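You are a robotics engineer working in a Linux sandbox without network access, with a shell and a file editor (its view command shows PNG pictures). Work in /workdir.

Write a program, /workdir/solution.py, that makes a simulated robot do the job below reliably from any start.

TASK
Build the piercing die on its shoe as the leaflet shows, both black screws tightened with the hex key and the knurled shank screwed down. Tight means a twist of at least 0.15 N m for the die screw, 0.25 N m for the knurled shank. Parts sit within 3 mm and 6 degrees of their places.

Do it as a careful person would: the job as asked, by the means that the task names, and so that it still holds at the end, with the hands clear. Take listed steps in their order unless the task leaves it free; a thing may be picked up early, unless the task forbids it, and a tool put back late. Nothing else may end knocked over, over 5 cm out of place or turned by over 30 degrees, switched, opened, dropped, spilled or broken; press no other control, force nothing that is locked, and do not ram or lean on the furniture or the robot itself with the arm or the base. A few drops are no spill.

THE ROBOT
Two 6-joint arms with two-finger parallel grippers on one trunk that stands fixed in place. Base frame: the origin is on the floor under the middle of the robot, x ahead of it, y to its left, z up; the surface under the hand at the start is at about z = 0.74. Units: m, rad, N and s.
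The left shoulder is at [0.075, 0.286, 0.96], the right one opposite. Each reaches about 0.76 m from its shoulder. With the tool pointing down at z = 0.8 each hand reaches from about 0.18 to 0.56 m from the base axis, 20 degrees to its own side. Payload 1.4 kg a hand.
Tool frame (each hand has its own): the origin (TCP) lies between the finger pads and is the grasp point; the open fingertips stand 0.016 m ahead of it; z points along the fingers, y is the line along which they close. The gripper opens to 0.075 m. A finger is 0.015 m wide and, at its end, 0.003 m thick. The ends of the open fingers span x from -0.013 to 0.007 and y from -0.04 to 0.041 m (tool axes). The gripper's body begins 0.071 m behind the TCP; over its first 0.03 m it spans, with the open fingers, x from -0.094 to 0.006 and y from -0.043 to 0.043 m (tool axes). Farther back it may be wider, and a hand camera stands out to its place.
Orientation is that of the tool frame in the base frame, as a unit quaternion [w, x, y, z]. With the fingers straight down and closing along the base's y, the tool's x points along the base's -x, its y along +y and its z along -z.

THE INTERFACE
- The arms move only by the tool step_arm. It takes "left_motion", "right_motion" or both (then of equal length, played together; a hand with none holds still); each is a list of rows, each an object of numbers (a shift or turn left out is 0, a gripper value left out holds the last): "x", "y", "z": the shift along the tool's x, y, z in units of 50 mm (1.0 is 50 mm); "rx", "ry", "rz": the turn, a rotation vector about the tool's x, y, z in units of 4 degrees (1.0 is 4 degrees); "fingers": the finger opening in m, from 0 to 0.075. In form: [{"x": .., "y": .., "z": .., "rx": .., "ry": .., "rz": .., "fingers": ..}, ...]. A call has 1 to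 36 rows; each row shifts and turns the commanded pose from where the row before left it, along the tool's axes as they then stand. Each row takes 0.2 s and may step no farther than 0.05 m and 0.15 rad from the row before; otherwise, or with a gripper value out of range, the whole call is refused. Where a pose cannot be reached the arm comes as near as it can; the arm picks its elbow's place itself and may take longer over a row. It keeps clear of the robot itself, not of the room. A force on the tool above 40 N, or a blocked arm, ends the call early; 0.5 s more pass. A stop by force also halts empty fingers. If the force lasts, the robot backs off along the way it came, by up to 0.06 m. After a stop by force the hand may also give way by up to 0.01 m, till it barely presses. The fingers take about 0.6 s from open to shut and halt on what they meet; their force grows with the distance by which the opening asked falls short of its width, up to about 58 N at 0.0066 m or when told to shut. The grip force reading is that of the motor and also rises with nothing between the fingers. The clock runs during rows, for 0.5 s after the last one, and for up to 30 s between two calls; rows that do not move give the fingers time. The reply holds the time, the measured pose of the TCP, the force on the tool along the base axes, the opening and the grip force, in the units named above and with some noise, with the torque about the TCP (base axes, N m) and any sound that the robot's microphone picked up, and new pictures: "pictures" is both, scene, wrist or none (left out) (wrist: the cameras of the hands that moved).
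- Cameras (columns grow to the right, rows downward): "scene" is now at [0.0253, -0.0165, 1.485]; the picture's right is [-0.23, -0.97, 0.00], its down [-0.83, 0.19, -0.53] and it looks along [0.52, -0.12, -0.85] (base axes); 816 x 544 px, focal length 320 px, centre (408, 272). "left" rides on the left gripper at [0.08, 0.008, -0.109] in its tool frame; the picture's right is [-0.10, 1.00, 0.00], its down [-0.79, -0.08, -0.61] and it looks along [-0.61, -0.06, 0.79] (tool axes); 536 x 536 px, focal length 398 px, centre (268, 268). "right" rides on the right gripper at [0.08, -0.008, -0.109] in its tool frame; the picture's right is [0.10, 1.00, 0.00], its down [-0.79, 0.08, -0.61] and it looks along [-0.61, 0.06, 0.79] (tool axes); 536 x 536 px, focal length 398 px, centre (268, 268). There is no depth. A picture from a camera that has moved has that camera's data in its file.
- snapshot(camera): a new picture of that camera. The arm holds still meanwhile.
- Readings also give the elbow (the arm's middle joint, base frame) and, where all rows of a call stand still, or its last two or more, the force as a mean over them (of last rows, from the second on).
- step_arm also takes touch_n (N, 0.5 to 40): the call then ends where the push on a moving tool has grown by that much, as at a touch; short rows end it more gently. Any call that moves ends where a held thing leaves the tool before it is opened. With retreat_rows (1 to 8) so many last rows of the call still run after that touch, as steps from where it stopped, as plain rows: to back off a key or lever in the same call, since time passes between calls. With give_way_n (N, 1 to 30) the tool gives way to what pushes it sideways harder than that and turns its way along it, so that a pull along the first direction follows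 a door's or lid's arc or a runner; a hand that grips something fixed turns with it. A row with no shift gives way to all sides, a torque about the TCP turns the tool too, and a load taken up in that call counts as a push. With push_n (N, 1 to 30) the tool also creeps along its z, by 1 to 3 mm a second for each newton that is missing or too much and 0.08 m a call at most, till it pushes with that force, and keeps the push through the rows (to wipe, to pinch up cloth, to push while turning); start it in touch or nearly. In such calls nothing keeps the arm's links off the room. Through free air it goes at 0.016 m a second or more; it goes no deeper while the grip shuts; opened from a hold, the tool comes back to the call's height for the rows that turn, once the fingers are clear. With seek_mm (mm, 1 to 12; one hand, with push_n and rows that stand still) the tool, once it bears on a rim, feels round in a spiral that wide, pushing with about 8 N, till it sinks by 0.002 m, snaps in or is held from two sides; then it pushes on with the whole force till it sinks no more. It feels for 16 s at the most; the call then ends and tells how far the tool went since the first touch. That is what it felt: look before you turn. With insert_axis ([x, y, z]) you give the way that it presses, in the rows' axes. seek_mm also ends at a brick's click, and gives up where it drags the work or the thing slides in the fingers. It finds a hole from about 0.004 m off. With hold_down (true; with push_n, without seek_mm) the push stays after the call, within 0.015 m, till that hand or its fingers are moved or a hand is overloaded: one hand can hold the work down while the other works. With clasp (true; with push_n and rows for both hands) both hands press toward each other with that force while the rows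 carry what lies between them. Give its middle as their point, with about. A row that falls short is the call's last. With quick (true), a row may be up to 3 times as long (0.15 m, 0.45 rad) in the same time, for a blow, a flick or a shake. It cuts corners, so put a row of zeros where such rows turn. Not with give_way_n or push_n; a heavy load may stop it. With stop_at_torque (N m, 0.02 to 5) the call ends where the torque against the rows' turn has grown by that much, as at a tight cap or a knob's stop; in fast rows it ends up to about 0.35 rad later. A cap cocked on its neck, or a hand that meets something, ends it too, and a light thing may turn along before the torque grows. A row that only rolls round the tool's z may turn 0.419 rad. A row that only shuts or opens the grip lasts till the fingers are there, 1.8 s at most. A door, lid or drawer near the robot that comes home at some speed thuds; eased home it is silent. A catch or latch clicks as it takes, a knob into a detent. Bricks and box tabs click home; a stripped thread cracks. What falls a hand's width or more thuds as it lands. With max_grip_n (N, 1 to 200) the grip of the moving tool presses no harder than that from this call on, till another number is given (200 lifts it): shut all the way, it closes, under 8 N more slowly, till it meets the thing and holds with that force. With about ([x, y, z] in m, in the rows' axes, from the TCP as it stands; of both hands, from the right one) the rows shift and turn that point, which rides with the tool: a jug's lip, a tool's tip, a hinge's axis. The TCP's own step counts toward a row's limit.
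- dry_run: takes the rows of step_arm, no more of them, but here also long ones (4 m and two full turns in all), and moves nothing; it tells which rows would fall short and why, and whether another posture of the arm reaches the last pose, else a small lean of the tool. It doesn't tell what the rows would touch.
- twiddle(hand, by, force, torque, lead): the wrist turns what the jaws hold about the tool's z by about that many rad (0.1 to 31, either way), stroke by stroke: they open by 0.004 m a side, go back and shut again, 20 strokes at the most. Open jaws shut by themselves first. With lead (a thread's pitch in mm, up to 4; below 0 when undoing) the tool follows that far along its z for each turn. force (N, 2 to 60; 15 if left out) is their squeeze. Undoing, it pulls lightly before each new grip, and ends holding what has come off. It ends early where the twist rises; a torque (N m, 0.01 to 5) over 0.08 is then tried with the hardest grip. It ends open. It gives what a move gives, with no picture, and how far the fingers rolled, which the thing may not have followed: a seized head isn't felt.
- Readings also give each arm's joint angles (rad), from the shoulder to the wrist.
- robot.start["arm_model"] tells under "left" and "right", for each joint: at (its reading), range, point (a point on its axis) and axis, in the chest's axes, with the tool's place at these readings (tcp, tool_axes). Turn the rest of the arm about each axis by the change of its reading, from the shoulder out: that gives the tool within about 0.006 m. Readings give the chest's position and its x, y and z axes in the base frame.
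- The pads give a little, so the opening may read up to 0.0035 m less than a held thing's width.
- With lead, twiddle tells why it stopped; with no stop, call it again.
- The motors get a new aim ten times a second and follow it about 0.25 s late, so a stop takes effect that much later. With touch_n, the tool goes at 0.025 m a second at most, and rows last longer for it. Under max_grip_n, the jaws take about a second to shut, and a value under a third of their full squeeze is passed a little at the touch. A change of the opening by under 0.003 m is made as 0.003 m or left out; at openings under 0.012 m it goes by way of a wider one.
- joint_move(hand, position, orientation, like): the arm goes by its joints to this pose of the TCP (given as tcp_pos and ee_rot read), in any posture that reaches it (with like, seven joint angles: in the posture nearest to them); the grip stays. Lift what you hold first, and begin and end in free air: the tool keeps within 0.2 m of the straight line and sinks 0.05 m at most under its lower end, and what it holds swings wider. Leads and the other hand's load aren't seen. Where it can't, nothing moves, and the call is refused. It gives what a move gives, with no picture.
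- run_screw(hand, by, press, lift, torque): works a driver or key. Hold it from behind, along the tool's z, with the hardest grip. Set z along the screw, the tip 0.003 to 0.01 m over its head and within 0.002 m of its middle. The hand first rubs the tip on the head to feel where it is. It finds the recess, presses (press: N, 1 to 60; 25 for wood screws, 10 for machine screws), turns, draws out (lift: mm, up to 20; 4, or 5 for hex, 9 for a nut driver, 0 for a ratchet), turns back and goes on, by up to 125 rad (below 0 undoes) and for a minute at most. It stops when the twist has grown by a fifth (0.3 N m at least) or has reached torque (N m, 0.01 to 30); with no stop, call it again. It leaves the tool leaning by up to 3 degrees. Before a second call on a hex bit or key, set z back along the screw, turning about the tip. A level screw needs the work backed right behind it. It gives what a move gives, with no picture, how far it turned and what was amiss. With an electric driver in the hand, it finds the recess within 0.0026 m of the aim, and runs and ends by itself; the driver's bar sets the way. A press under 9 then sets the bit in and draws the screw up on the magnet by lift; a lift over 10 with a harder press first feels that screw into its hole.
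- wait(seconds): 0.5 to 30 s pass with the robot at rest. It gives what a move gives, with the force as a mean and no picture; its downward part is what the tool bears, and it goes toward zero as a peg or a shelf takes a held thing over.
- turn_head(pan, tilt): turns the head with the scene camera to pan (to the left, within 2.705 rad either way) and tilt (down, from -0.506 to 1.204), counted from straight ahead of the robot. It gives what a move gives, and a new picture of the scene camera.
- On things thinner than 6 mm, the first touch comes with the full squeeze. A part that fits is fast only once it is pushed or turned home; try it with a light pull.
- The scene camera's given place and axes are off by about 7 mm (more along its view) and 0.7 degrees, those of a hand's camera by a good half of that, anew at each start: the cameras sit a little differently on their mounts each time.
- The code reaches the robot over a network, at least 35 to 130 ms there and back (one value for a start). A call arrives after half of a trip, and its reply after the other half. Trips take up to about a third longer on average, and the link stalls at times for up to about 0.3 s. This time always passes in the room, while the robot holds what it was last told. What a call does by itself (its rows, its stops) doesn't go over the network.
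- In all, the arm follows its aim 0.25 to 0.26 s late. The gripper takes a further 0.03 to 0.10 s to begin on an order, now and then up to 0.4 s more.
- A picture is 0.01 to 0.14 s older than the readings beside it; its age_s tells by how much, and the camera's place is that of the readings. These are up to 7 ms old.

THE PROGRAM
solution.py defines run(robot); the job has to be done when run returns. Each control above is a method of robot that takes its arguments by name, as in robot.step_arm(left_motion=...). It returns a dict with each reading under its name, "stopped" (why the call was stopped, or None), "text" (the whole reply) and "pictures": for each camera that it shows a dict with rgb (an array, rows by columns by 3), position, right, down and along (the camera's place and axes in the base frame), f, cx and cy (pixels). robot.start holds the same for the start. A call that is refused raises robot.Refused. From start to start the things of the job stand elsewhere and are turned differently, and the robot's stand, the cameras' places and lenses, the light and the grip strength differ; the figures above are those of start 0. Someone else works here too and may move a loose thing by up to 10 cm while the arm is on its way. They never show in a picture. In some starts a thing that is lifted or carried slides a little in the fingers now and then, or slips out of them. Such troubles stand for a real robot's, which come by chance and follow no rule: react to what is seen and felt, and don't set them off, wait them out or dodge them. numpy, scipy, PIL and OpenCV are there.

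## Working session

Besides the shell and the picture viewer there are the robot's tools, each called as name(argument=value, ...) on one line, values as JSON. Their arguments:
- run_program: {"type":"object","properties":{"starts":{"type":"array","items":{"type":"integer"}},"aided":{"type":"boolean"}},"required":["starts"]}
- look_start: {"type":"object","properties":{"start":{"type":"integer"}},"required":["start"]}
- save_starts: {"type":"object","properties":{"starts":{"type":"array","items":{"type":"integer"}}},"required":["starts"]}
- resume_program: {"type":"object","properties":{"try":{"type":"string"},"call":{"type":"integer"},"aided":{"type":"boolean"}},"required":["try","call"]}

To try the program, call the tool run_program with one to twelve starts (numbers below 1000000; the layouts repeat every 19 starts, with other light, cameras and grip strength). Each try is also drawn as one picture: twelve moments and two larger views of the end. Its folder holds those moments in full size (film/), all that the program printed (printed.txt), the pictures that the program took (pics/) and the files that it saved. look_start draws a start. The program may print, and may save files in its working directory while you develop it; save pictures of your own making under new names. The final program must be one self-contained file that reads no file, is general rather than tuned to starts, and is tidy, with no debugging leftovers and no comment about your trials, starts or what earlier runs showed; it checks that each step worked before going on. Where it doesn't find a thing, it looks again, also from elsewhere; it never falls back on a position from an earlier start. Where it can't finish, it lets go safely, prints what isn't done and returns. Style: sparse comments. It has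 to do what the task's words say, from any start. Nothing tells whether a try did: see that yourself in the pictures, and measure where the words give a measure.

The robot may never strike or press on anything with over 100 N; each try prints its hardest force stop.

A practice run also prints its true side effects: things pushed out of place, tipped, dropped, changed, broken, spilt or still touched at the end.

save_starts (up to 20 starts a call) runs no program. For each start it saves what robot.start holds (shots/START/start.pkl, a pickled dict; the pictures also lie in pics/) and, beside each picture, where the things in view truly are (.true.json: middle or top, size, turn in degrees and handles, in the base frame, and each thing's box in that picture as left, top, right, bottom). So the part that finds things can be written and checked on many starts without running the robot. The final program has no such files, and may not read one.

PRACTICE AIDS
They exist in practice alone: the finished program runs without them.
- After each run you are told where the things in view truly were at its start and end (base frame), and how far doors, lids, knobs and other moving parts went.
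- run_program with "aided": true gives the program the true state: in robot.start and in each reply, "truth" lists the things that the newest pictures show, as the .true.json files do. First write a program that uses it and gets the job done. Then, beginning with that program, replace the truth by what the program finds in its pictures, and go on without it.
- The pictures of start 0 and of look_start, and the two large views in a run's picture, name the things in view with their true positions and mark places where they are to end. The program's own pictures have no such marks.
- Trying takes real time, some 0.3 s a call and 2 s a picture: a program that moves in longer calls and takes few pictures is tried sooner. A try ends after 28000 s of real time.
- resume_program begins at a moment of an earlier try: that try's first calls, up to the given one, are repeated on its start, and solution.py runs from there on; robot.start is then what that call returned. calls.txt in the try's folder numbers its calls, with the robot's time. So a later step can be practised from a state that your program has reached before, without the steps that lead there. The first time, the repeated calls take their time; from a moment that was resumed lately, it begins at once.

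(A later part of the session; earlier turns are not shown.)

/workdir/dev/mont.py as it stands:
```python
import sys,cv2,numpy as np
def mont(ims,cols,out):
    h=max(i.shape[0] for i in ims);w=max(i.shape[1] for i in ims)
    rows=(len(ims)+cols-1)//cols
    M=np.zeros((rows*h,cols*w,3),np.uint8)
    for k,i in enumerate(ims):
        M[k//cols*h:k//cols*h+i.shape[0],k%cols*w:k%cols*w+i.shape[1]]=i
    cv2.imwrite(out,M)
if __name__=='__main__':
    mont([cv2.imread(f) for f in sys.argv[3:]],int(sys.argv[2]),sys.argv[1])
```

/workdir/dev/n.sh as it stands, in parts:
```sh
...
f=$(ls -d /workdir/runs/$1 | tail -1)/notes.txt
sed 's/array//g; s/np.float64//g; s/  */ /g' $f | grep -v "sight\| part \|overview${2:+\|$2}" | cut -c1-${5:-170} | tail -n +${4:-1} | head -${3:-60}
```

run_program(starts=[0,2,3,4], aided=true)

```text
start 0: the program ran to its end; ended at 3378 s after 2589 calls; force stops 0; side effects: none; picture: runs/047_start0/film.png
truly, at the start (base frame, m): guide pillar middle [0.543, 0.17, 0.801], turned -90.0 degrees; dowel pin middle [0.351, 0.018, 0.757], turned 85.0 degrees; die button middle [0.639, 0.057, 0.752], turned 127.0 degrees; die spring middle [0.608, -0.252, 0.765], turned 170.0 degrees; guide bush middle [0.384, -0.483, 0.753], turned 12.0 degrees; punch middle [0.46, -0.041, 0.764], turned 135.0 degrees; guide pillar middle [0.543, 0.12, 0.801], turned -90.0 degrees; dowel pin middle [0.64, -0.068, 0.757], turned 45.0 degrees; die button middle [0.355, 0.138, 0.752], turned -172.0 degrees; die spring middle [0.368, -0.235, 0.765], turned -133.0 degrees; guide bush middle [0.41, -0.542, 0.753], turned 16.0 degrees; punch middle [0.495, 0.293, 0.764], turned -67.0 degrees; die block middle [0.561, -0.335, 0.748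], turned -111.0 degrees; punch plate middle [0.39, -0.366, 0.749], turned 92.0 degrees; die screw middle [0.377, 0.073, 0.745], turned -111.0 degrees; die screw middle [0.359, -0.143, 0.745], turned -143.0 degrees
truly, at the end (base frame, m): guide pillar middle [0.553, 0.09, 0.772], turned 127.0 degrees; die spring middle [0.368, -0.235, 0.765], turned -133.0 degrees; guide bush middle [0.41, -0.542, 0.753], turned 16.0 degrees; punch middle [0.495, 0.293, 0.764], turned -67.0 degrees; punch plate middle [0.39, -0.366, 0.749], turned 92.0 degrees; knurled shank middle [0.363, -0.055, 0.759], turned -170.0 degrees
GAVE UP no pillar is within reach fit a pillar
calls 2588 real 1823 cpu 115

start 2: the program ran to its end; ended at 2912 s after 2736 calls; force stops 0; side effects: none; picture: runs/047_start2/film.png
truly, at the start (base frame, m): guide pillar middle [0.393, 0.32, 0.801], turned -90.0 degrees; dowel pin middle [0.231, 0.273, 0.757], turned 53.0 degrees; die button middle [0.361, 0.134, 0.749], turned 57.0 degrees; die spring middle [0.341, -0.324, 0.765], turned -91.0 degrees; guide bush middle [0.2, -0.126, 0.753], turned 93.0 degrees; punch middle [0.542, 0.072, 0.764], turned -108.0 degrees; guide pillar middle [0.393, 0.27, 0.801], turned -90.0 degrees; dowel pin middle [0.272, -0.043, 0.757], turned 32.0 degrees; die button middle [0.365, 0.4, 0.752], turned 60.0 degrees; die spring middle [0.524, -0.286, 0.765], turned -66.0 degrees; guide bush middle [0.49, -0.11, 0.753], turned 75.0 degrees; punch middle [0.415, 0.008, 0.764], turned -28.0 degrees; die block middle [0.395, -0.191, 0.748], turned -29.0 degrees; punch plate middle [0.331, -0.423, 0.749], turned -174.0 degrees; die screw middle [0.237, -0.057, 0.745], turned -50.0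 degrees; die screw middle [0.496, 0.273, 0.745], turned -112.0 degrees
truly, at the end (base frame, m): guide pillar middle [0.393, 0.32, 0.801], turned -90.0 degrees; die button middle [0.358, 0.003, 0.778], turned -52.0 degrees; punch middle [0.542, 0.072, 0.764], turned -108.0 degrees; guide pillar middle [0.393, 0.27, 0.801], turned -79.0 degrees; die button middle [0.358, -0.022, 0.778], turned -68.0 degrees; punch middle [0.415, 0.008, 0.764], turned -28.0 degrees; die block middle [0.358, -0.01, 0.773], turned 90.0 degrees; punch plate middle [0.331, -0.423, 0.749], turned -174.0 degrees; die screw middle [0.376, -0.033, 0.774], turned 130.0 degrees
GAVE UP the pillar could not be brought to its place fit a pillar
calls 2735 real 1559 cpu 110

start 3: the program ran to its end; ended at 1930 s after 1364 calls; force stops 0; side effects: none; picture: runs/047_start3/film.png
truly, at the start (base frame, m): guide pillar middle [0.443, 0.22, 0.801], turned -90.0 degrees; dowel pin middle [0.214, -0.033, 0.757], turned 19.0 degrees; die button middle [0.27, 0.173, 0.752], turned 64.0 degrees; die spring middle [0.275, -0.344, 0.765], turned 85.0 degrees; guide bush middle [0.586, -0.533, 0.753], turned -84.0 degrees; punch middle [0.564, -0.084, 0.764], turned 45.0 degrees; guide pillar middle [0.443, 0.17, 0.801], turned -90.0 degrees; dowel pin middle [0.381, 0.31, 0.757], turned 160.0 degrees; die button middle [0.482, -0.001, 0.752], turned -92.0 degrees; die spring middle [0.339, -0.284, 0.765], turned -128.0 degrees; guide bush middle [0.527, -0.191, 0.753], turned -89.0 degrees; punch middle [0.564, -0.021, 0.764], turned 122.0 degrees; die block middle [0.297, -0.119, 0.748], turned 11.0 degrees; punch plate middle [0.38, -0.488, 0.749], turned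 91.0 degrees; die screw middle [0.441, 0.336, 0.745], turned 40.0 degrees; die screw middle [0.516, -0.066, 0.745], turned -145.0 degrees
truly, at the end (base frame, m): guide pillar middle [0.408, -0.168, 0.8], turned -104.0 degrees; dowel pin middle [0.39, -0.133, 0.762], turned 109.0 degrees; guide bush middle [0.406, -0.052, 0.83], turned -7.0 degrees; guide pillar middle [0.407, -0.052, 0.8], turned -91.0 degrees; guide bush middle [0.408, -0.168, 0.829], turned 84.0 degrees; die block middle [0.408, -0.11, 0.773], turned 90.0 degrees; punch plate middle [0.407, -0.11, 0.824], turned -89.0 degrees; die screw middle [0.39, -0.087, 0.774], turned -170.0 degrees; knurled shank middle [0.407, -0.11, 0.859], turned 173.0 degrees
calls 1363 real 1123 cpu 106

start 4: the program ran to its end; ended at 2173 s after 1530 calls; force stops 0; side effects: none; picture: runs/047_start4/film.png
truly, at the start (base frame, m): guide pillar middle [0.493, 0.22, 0.801], turned -90.0 degrees; dowel pin middle [0.36, 0.018, 0.757], turned 19.0 degrees; die button middle [0.666, 0.149, 0.752], turned -165.0 degrees; die spring middle [0.569, -0.287, 0.765], turned 66.0 degrees; punch middle [0.314, -0.094, 0.764], turned -107.0 degrees; guide pillar middle [0.493, 0.17, 0.801], turned -90.0 degrees; dowel pin middle [0.577, 0.118, 0.757], turned -4.0 degrees; die button middle [0.272, -0.011, 0.752], turned 10.0 degrees; die spring middle [0.627, -0.001, 0.765], turned -157.0 degrees; punch middle [0.547, -0.051, 0.764], turned 103.0 degrees; die block middle [0.393, -0.288, 0.748], turned 119.0 degrees; punch plate middle [0.405, -0.465, 0.749], turned -74.0 degrees; die screw middle [0.342, -0.04, 0.745], turned 161.0 degrees; die screw middle [0.533, 0.017, 0.745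], turned 152.0 degrees; knurled shank middle [0.304, -0.141, 0.759], turned 68.0 degrees
truly, at the end (base frame, m): guide pillar middle [0.457, -0.051, 0.8], turned -82.0 degrees; dowel pin middle [0.44, -0.133, 0.763], turned -176.0 degrees; die button middle [0.458, -0.097, 0.778], turned 136.0 degrees; die spring middle [0.457, -0.168, 0.79], turned 94.0 degrees; guide bush middle [0.458, -0.167, 0.829], turned 126.0 degrees; punch middle [0.457, -0.122, 0.819], turned -180.0 degrees; guide pillar middle [0.458, -0.168, 0.8], turned -169.0 degrees; die button middle [0.458, -0.122, 0.778], turned -48.0 degrees; die spring middle [0.457, -0.051, 0.79], turned 143.0 degrees; guide bush middle [0.456, -0.051, 0.83], turned 158.0 degrees; punch middle [0.457, -0.097, 0.819], turned 166.0 degrees; die block middle [0.458, -0.11, 0.773], turned -90.0 degrees; punch plate middle [0.457, -0.109, 0.824], turned 91.0 degrees; die screw middle [0.44, -0.087, 0.774], turned 131.0 degrees; knurled shank middle [0.457, -0.109, 0.859], turned 152.0 degrees
calls 1529 real 1292 cpu 111
```

```bash
cd /workdir; cat > dev/s.sh <<'E'
#!/bin/bash
# s.sh RUNGLOB : events only
for d in /workdir/runs/$1; do echo "#### $(basename $d)"; sed 's/array//g; s/np.float64//g; s/  */ /g' $d/notes.txt | awk '/^== state/{s=$3" "$4" "$5" "$6} /PECK|LOST|TROUBLE|GAVE|RESYNC|STOP|tight path|foot/{ if ($0 !~ /torque grew/) {k=$1; if (s!=ps){printf "\n[%s]", s; ps=s; pk=""}; if (k==pk && k=="PECK") printf "+"; else printf " %s;", substr($0,1,'${2:-60}'); pk=k}}' | cut -c1-${3:-420}; echo; done
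E
chmod +x dev/s.sh; dev/s.sh '047*'
```

```text
#### 047_start0

[301 fit a button]  PECK 0.0 0.0;  foot [-0.01 -0.19 -8.42];
[384 fit a screw] LOST the screw did not come between the fingers;
[805   ] TROUBLE a screw does not get tight;  STOP right None [('right hand out of reach, approached as f; LOST the key is not in its place;
[1644   ] LOST the key is not in its place;
[1700 fit a pillar]  PECK 0.0 0.0;+++++++++++++++++++++++++++ TROUBLE the pillar does not go in;  foot [ 1.61 1.33 -1.86];  PECK 0.0 0.0; LOST the pillar is not in its place;  tight path -9.2 left [ 254.27 -111.79 160.23] [540.36 -4.97;  tight path -11.01 left [543.72 -7.58 190.33] [ 253.68 -111.;
[2468 fit a pillar] GAVE UP no pillar is within reach;

#### 047_start2

[339 fit a screw]  STOP right None [('right hand out of reach, approached as f;
[379 fit a screw]  STOP left None [('left hand out of reach, approached as far;  STOP left None [('left hand out of reach, approached as far;  STOP left None [('left hand out of reach, approached as far;  STOP left None [('left hand out of reach, approached as far;  STOP left None [('left hand out of reach, approached as far;  STOP left None [('left hand out of reach, approached as far;  STOP left None [('left hand o
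[926 fit a pillar]  PECK 0.0 0.0;++++++  foot [ 0.22 -0.09 -3.69];  PECK 1.31 1.23;++++++++++++++++++++ TROUBLE the pillar does not go in;  PECK 0.0 0.0;++++++++++++++++++++++++++++ TROUBLE the pillar does not go in;  PECK 0.0 0.0;++++++++++++++++++++++++++++ TROUBLE the pillar does not go in;  PECK 0.0 0.0;+++++++++++++++++++++++++++ TROUBLE the pillar does not go in;  PECK 0.0 0.0;  tight path -4.46 right [ 126.23 

#### 047_start3

[372 fit a screw]  foot [ 0.63 0.53 -16.39];
[1070 fit a bush]  foot [ -0.59 1. -25.6 ]; TROUBLE the bush does not sit right;  tight path -11.7 left [134.2 564.32 260.26] [ 257.3 -131.58;
[1148 fit a bush]  tight path -10.72 left [ 256.13 -130.08 192.53] [129.88 560;  tight path -6.82 right [ 414.27 -165.76 165.9 ] [ 585.56 -5;  tight path -2.15 right [ 564.99 -519.41 42.84] [412.01 -51.;
[1266 fit a shank]  foot [-0.33 0.15 -8.65];

#### 047_start4

[273 fit a button]  foot [ -0.61 0.8 -12.68];
[339 fit a screw]  foot [ 0.38 0.44 -13.58];
[396 fit a screw]  foot [ 0.33 -0.9 -15.86];
[995   ]  foot [ 2.08 2.4 -1.01];  PECK 0.0 0.0;  foot [-0.19 -0.53 -0.77];  PECK -0.0 0.0; TROUBLE the key does not sit right;
[1129 fit a spring]  foot [ 0.5 0.02 -88.32];
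[1344 fit a punch]  foot [ -0.15 0.49 -32.22];
[1423 fit a shank]  foot [ -0.36 -0.03 -10.75];
```

```bash
cd /workdir && cat > dev/sec.sh <<'E'
#!/bin/bash
# sec.sh RUN state [grep -v] [head] [skip] [width]
f=$(ls -d /workdir/runs/$1 | tail -1)/notes.txt
awk "/^== state $2( |\$)/{f=1} f" $f | sed 's/array//g; s/np.float64//g; s/  */ /g; s/\[ /[/g; s/ \]/]/g; s/hand out of reach, approached as far as the arm can//' | grep -v "sight\| part \|overview${3:+\|$3}" | cut -c1-${6:-170} | tail -n +${5:-1} | head -${4:-40}
E
chmod +x dev/sec.sh; dev/sec.sh 047_start2 926 'wide' 32; echo; dev/sec.sh 047_start0 1700 'wide' 30; cd dev; python - <<'E'
import glob,cv2
from mont import mont
F=[]
for r,lo in (('047_start2',926),('047_start0',1700)):
    F+=[f for f in sorted(glob.glob(f'/workdir/runs/{r}/shots/*.png')) if int(f.split('/')[-1][:4])>lo][:6]
mont([cv2.imread(f) for f in F],4,'/workdir/v/a.png')
E
```

```text
== state 926 put the key back
== state 926 fit a pillar
pillar plan left 0.43 0.51 tilt 8 [-3.39 0. 57.55] drop 0 [377.66 268.39 61.] to [342.16 -70.65 5.5]
 spot pillar q 1.11 0.73 share 0.83 100 [-2. -0.5 0.] [0.3 -0.27 -0.38 -0.28]
 miss [0.72 0.01 0.24]
 grip 15.1 16.0 [-0.37 -0.59 0.88 -0.46 -0.27 0.21]
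 vantages 100 [(0, 230, 115, 66), (1, 312, -173, 26)]
 host left 0.87 127 [-0.01 -0.4 -1.11 0.04 -0.03 0.05] [0.33 0.35 0.46]
 host right 0.57 192 [1.57 -1.14 1.96 0.08 -0.03 -0.18] [0.74 0.37 0.47]
 track 2 0.9 84 [-0.33 0.17 2.71] slip [0.08 -0.18 -1.38 0.26 -0.81 -0.02] arm [-0.18 0.72 1.33] [0.34 0.33 0.42]
 miss [0.11 0.84 -0.54]
 down 22.66 18.45 [0.79 -2.91] F [1.9 -1.9 -0.3]
 PECK 0.0 0.0
 host left 0.87 171 [-1.87 0. 1.51 0.13 -0.14 0.07] [0.33 0.34 0.37]
 host right 0.62 187 [1.41 -1.19 2.04 0.03 -0.07 -0.13] [0.72 0.36 0.46]
 track 2 0.86 79 [1.6 0.71 -0.76] slip [0.15 -0.03 -0.83 -0.13 0.42 0.02] arm [1.66 0.86 -0.21] [0.35 0.33 0.52]
 miss [0.36 -0.64 -0.71]
 down 21.34 16.81 [2. -2.71] F [0.9 -0.7 -0.3]
 PECK -0.0 0.0
 miss [0.95 -0. -0.55]
 down 22.27 16.84 [0.57 -4.01] F [-0.4 1.1 0.3]
 PECK -0.41 1.75
 miss [-0.66 1.97 -2.72]
 miss [-0.04 0.24 -2.44]
 down 24.65 20.1 [1.47 -3.51] F [-3.6 3.4 -1.]
 PECK -1.72 0.52
 miss [0.96 -0.08 -1.64]
 down 23.61 18.78 [1.45 -4.39] F [-0.1 0.6 -0.9]
 PECK -1.31 -1.23
 miss [0.2 -0.35 -0.29]
 down 23.47 18.92 [0.87 -2.89] F [-1.9 3. -0.8]
 PECK 0.41 -1.75

== state 1700 put the key back
== state 1700 fit a pillar
pillar plan right 1.35 1.35 tilt 48 [-7.17 0. 83.48] drop 0 [544.72 116.03 61.] to [507.72 -220.43 5.5]
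 spot pillar q 2.43 0.75 share 0.49 88 [10.5 9. 0.] [-1.31 -0.71 -0.28 0.19]
 miss [-0.04 -0.39 1.27]
 grip 14.8 16.0 [-0.13 0.57 0.83 0.06 0.31 0.11]
 LAG right [1.6 3.36 7.63]
 vantages 48 [(1, 451, 79, 24), (1, 431, 155, 21)]
 LAG left [-10.47 -6.74 -4.83]
 host right 0.69 58 [-0.42 -1.13 0.35 0.18 0.31 -0.14] [0.94 0.61 0.74]
 host left 0.7 243 [0.54 -0.33 0.11 -0.08 0.34 0.05] [0.4 0.79 0.47]
 host left 0.71 244 [-0.45 0.18 0.38 0.01 0.03 0.09] [0.76 0.38 0.42]
 track 3 0.64 180 [-6.54 8.52 2.] slip [3.38 0.54 -4.89 0.08 2.46 -0.13] arm [-0.14 1.85 1.] [0.51 0.27 0.46]
 miss [-11.68 10.21 -14.73]
 miss [-11.17 8.85 -14.66]
 miss [-8.26 7.41 -14.07]
 down 62.87 55.27 [11.86 -9.77] F [1.4 -1. 3.6]
 PECK 0.0 0.0
 host right 0.29 69 [0.25 0.32 1.3 0.09 0.02 -0.02] [2. 2. 2.]
 host left 0.73 204 [-0.55 -0.28 0.22 0.04 0.06 0.05] [0.77 0.39 0.42]
 host left 0.67 230 [-1.73 -1.4 0.32 0.06 0.25 -0.15] [0.4 0.82 0.48]
 track 3 0.57 181 [-8.39 5.75 -1.99] slip [2.23 -0.04 -3.28 0.48 2.69 -0.61] arm [-2.61 2.72 -0.49] [0.51 0.38 0.67]
 miss [-8.39 8.34 -11.16]
 miss [-7.88 7.41 -11.44]
 miss [-5.86 5.05 -10.96]
 down 59.66 52.16 [9.9 -7.76] F [1.1 -0.4 1.2]
 PECK -0.0 0.0
 miss [-6.38 6.3 -9.56]
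 miss [-5.75 4.45 -9.59]
 miss [-4.93 3.91 -9.42]
```

View /workdir/v/a.png

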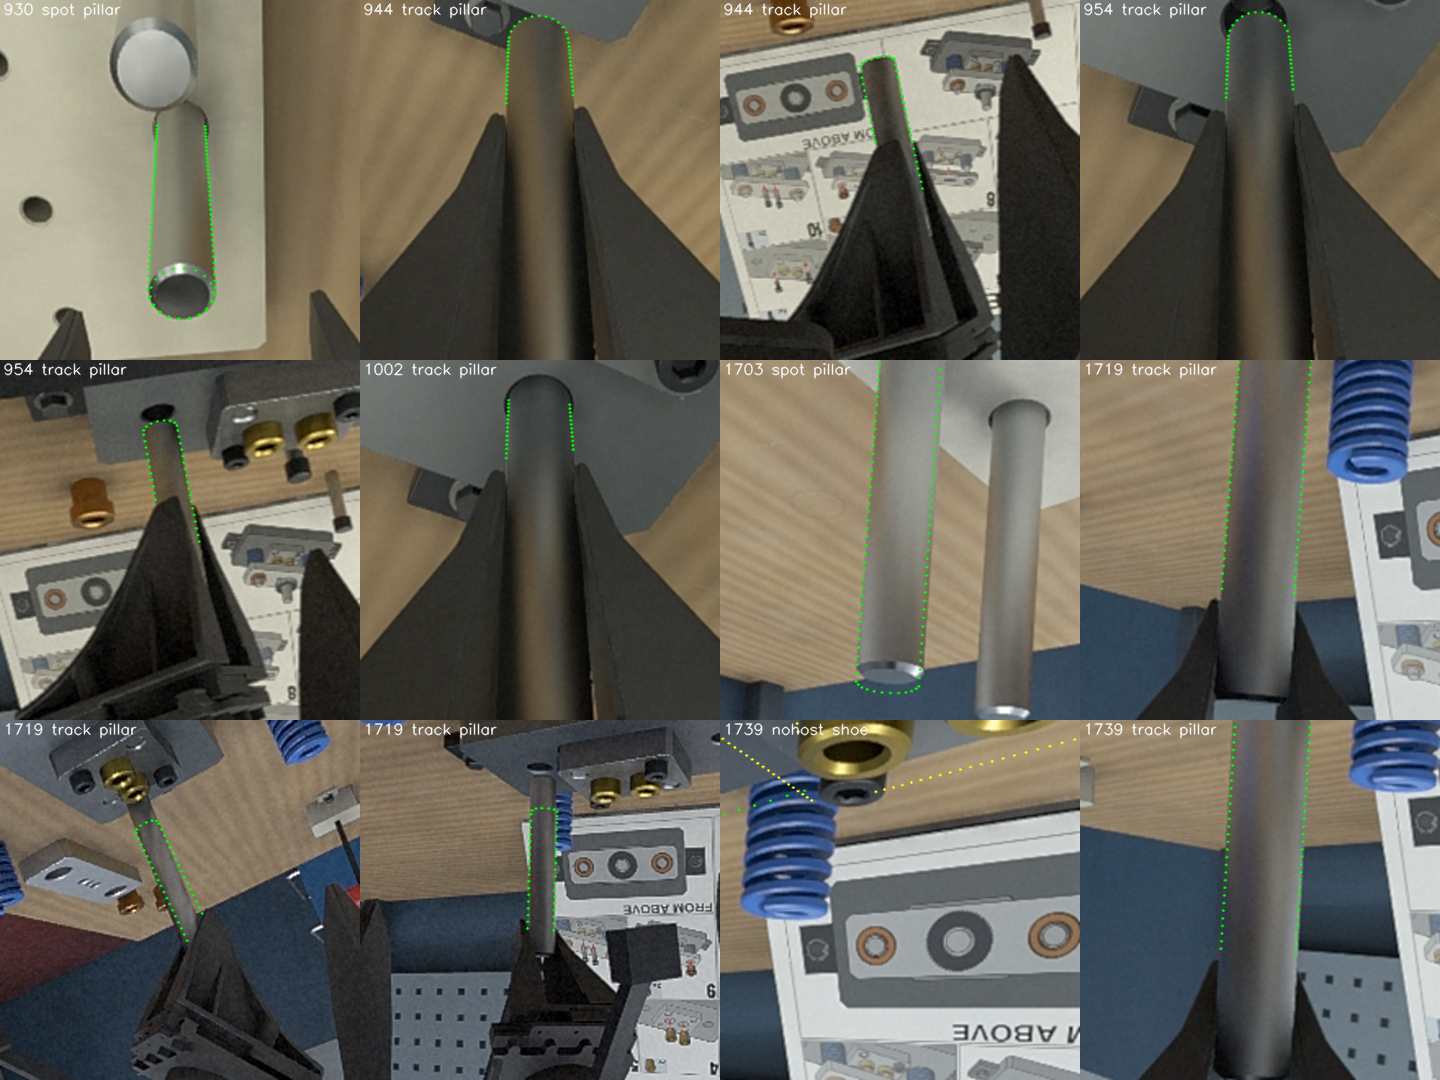

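```bash
cd /workdir; wc -l src/*.py; cat src/m1_arm.py
```

```text
   122 src/m0_geom.py
   151 src/m1_arm.py
    69 src/m2_view.py
   215 src/m3_things.py
   171 src/m4_edges.py
    97 src/m4b_calib.py
    75 src/m4c_scene.py
   241 src/m4d_parts.py
   207 src/m5_body.py
   192 src/m6_survey.py
   233 src/m7_plan.py
   218 src/m8_hands.py
   134 src/m8b_screw.py
   160 src/m9_build.py
    10 src/m9_main.py
  2295 total


# ---------------------------------------------------------------- arms

WRIST = np.array([44, 0, 166.3])
UPPER, FORE, CRANK = 264.0, np.hypot(245, 60), np.arctan2(245, 60)
JOINT_AXES = (2, 1, 1, 1, 0, 2)
LINK_MASS = np.array([0, 1.0, 0.8, 0.4, 0, 0.9])
# Slices of a finger along the tool's z: (z, lowest x, thickness). Its straight edge is at x = 7.
FINGER = np.array([(16, -3, 3), (0, -19, 6.5), (-20, -38, 14), (-35, -56, 24), (-45, -76, 33), (-60, -94, 36)])
# An arm's errors: joint zeros, sag of joints 2 to 5, backlash of joint 1, shoulder pose, camera pose.
ZERO, SAG, LASH, MOUNT, CAMERA = slice(0, 6), slice(6, 10), 10, slice(11, 17), slice(17, 23)
ERROR_MEAN = np.r_[np.zeros(6), rad([0.05, 0.22, 0.4, 1.5]), rad(0.06), 0, 0, 2, 0, rad(-0.55), np.zeros(7)]
ERROR_SPREAD = np.r_[rad([1.8] * 6), rad([0.1, 0.15, 0.4, 0.8]), rad(0.03),
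                     5, 5, 5, rad([0.4, 0.4, 0.01]), 5, 5, 5, rad([0.6] * 3)]


class Arm:
    """Kinematics of one arm, with a model of how its true pose differs from its readings."""

    def __init__(self, name, start):
        self.name = name
        self.side = 1 if name == 'left' else -1
        self.base = np.array([60, 300.0 * self.side, 220])
        swing = sorted((2.583 * self.side, -3.019 * self.side))
        self.low = np.array([swing[0], -1.536, 0.45, -1.536, -1.536, -2.059])
        self.high = np.array([swing[1], 2.059, 2.95, 1.536, 1.536, 2.059])
        self.error = ERROR_MEAN.copy()
        self.slack, self.astray = 0.0, np.zeros(3)
        self.q = self.wood = None
        self.read(start)
        self.command = self.reading
        self.opening = self.width
        self.mount = inverse(self.reading) @ camera_frame(start['pictures'][name])

    def read(self, reply):
        w, x, y, z = reply[self.name + '_ee_rot']
        self.reading = frame(Rotation.from_quat([x, y, z, w]).as_matrix(),
                             1000 * np.array(reply[self.name + '_tcp_pos']) - BENCH)
        self.force = np.array(reply[self.name + '_contact_force'])
        self.torque = np.array(reply[self.name + '_ft_torque'])
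        self.width = 1000 * reply[self.name + '_gripper_width']
        q = self.solve(self.reading)
        if self.q is not None:
            self.slack = np.clip(self.slack - (q[0] - self.q[0]) / ERROR_MEAN[LASH], -1, 1)
        self.q = q

    def chain(self, q):
        """Frames of the six joints and of the tool."""
        frames = [shift(*self.base) @ rot_z(q[0])]
        for step in (shift(20) @ rot_y(q[1]), shift(z=UPPER) @ rot_y(q[2] - np.pi / 2),
                     shift(245, 0, 60) @ rot_y(q[3] - np.pi / 2), shift(z=-74) @ rot_x(q[4]),
                     rot_z(q[5]), DOWN @ shift(*WRIST)):
            frames.append(frames[-1] @ step)
        return np.array(frames)

    def solve(self, T):
        """Joint angles for one pose or many; the arm is stretched where they are too far."""
        x, y, z = np.moveaxis(T[..., :3, 3] - T[..., :3, :3] @ WRIST - self.base, -1, 0)
        swing = np.arctan2(y, x)
        R = np.moveaxis(T[..., :3, :3] * (-1, 1, -1), (-2, -1), (0, 1))
        out, across = np.cos(swing) * R[0] + np.sin(swing) * R[1], np.cos(swing) * R[1] - np.sin(swing) * R[0]
        pitch = np.arctan2(out[2], R[2, 2])
        r, z = np.hypot(x, y) - 20 + 74 * np.sin(pitch), z + 74 * np.cos(pitch)
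        bend = np.arccos(np.clip((r * r + z * z - UPPER ** 2 - FORE ** 2) / (2 * UPPER * FORE), -1, 1))
        shoulder = np.arctan2(r, z) - np.arctan2(FORE * np.sin(bend), UPPER + FORE * np.cos(bend))
        elbow = bend - CRANK + np.pi / 2
        return np.stack([swing, shoulder, elbow, pitch - shoulder - elbow + np.pi,
                         np.arcsin(np.clip(-across[2], -1, 1)), np.arctan2(across[0], across[1])], -1)

    def load(self, q):
        """Gravity's torque on each joint in N m."""
        F = self.chain(q)
        p = F[:, :3, 3]
        centres = np.array([p[0], (p[1] + p[2]) / 2, (p[2] + p[3]) / 2, p[4], p[4], p[5] - 46 * F[5, :3, 2]])
        mass = np.cumsum(LINK_MASS[::-1])[::-1]
        lever = np.cumsum((centres * LINK_MASS[:, None])[::-1], 0)[::-1] - mass[:, None] * p[:6]
        axes = F[range(6), :3, JOINT_AXES]
        return 0.0098 * (lever[:, 0] * axes[:, 1] - lever[:, 1] * axes[:, 0])

    def deflection(self, load, slack):
        d = self.error[ZERO].copy()
        d[1:5] += self.error[SAG] * load[1:5]
        d[0] += self.error[LASH] * slack
        return d

    def stand(self):
        return shift(*self.base + self.astray) @ twist(self.error[MOUNT]) @ shift(*-self.base)

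    def true_chain(self, q, slack):
        return self.stand() @ self.chain(q + self.deflection(self.load(q), slack))

    @property
    def pose(self):
        return self.true_chain(self.q, self.slack)[6]

    @property
    def eye(self):
        """The camera's pose in the tool frame."""
        return self.mount @ twist(self.error[CAMERA])

    def joints_for(self, T):
        """The joint readings at which the tool is truly at T, or as near as they allow."""
        q = self.solve(inverse(self.stand()) @ T)
        return np.clip(q - self.deflection(self.load(q - self.deflection(self.load(q), 0)), 0), self.low, self.high)

    def nearest(self, T):
        return T if self.margin(T) >= 0 else self.true_chain(self.joints_for(T), 0)[6]

    def margin(self, T):
        """How far the joints stay from their limits at one pose or many, in rad."""
        q = self.solve(inverse(self.stand()) @ T) - self.error[ZERO]
        return np.minimum(q - self.low, self.high - q).min(-1)

    def camera_jacobian(self, q, slack):
        """The camera's pose, and its motion in its own frame for a change of each error."""
        F = self.true_chain(q, slack)
        camera = F[6] @ self.eye
        back = inverse(camera)
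        joints = np.array([adjoint(back @ F[i])[:, 3 + JOINT_AXES[i]] for i in range(6)]).T
        return camera, np.c_[joints, joints[:, 1:5] * self.load(q)[1:5], joints[:, 0] * slack,
                             adjoint(back @ shift(*self.base)), np.eye(6)]

    def skeleton(self, T):
        """Spheres (x, y, z, radius) that cover the arm at a tool pose."""
        F = self.chain(self.solve(T))
        knots = np.vstack([F[1:3, :3, 3], apply(F[2], (60, 0, 60)), F[3:5, :3, 3],
                           apply(F[6], [(88, 0, -114), (-44, 0, -70), (-5, 0, 0)])])
        columns = (*knots.T, (76, 82, 72, 68, 62, 20, 58, 38))
        return np.transpose([np.interp(np.arange(0, 7.1, 0.2), range(8), column) for column in columns])

    def around(self, swing, radius, z, tilt=0.0, roll=0.0):
        """Tool pose in cylinder coordinates about the shoulder; angles in degrees."""
        return (flat(*self.base[:2], rad(swing)) @ shift(radius, 0, z) @ rot_y(-rad(tilt))
                @ rot_z(rad(roll)) @ DOWN)

    def arc(self, A, B):
        """Poses from A to B that swing about the shoulder and turn each wrist joint evenly."""
        ends = []
        for T in (A, B):
            q = self.solve(T)
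            local = apply(rot_z(-q[0]), T[:3, 3] - self.base)
            ends.append(np.r_[local, q[0], q[1] + q[2] + q[3] - np.pi, q[4], q[5]])
        change = ends[1] - ends[0]
        count = int(max(norm(change[:3]) + 500 * abs(change[3]), 300 * abs(change[3:]).sum()) / 25) + 1
        path = []
        for t in np.arange(1, count + 1) / count:
            x, y, z, swing, pitch, lean, roll = ends[0] + t * change
            path.append(shift(*self.base) @ rot_z(swing) @ shift(x, y, z) @ rot_y(pitch) @ rot_x(lean)
                        @ rot_z(roll) @ DOWN)
        return path
```

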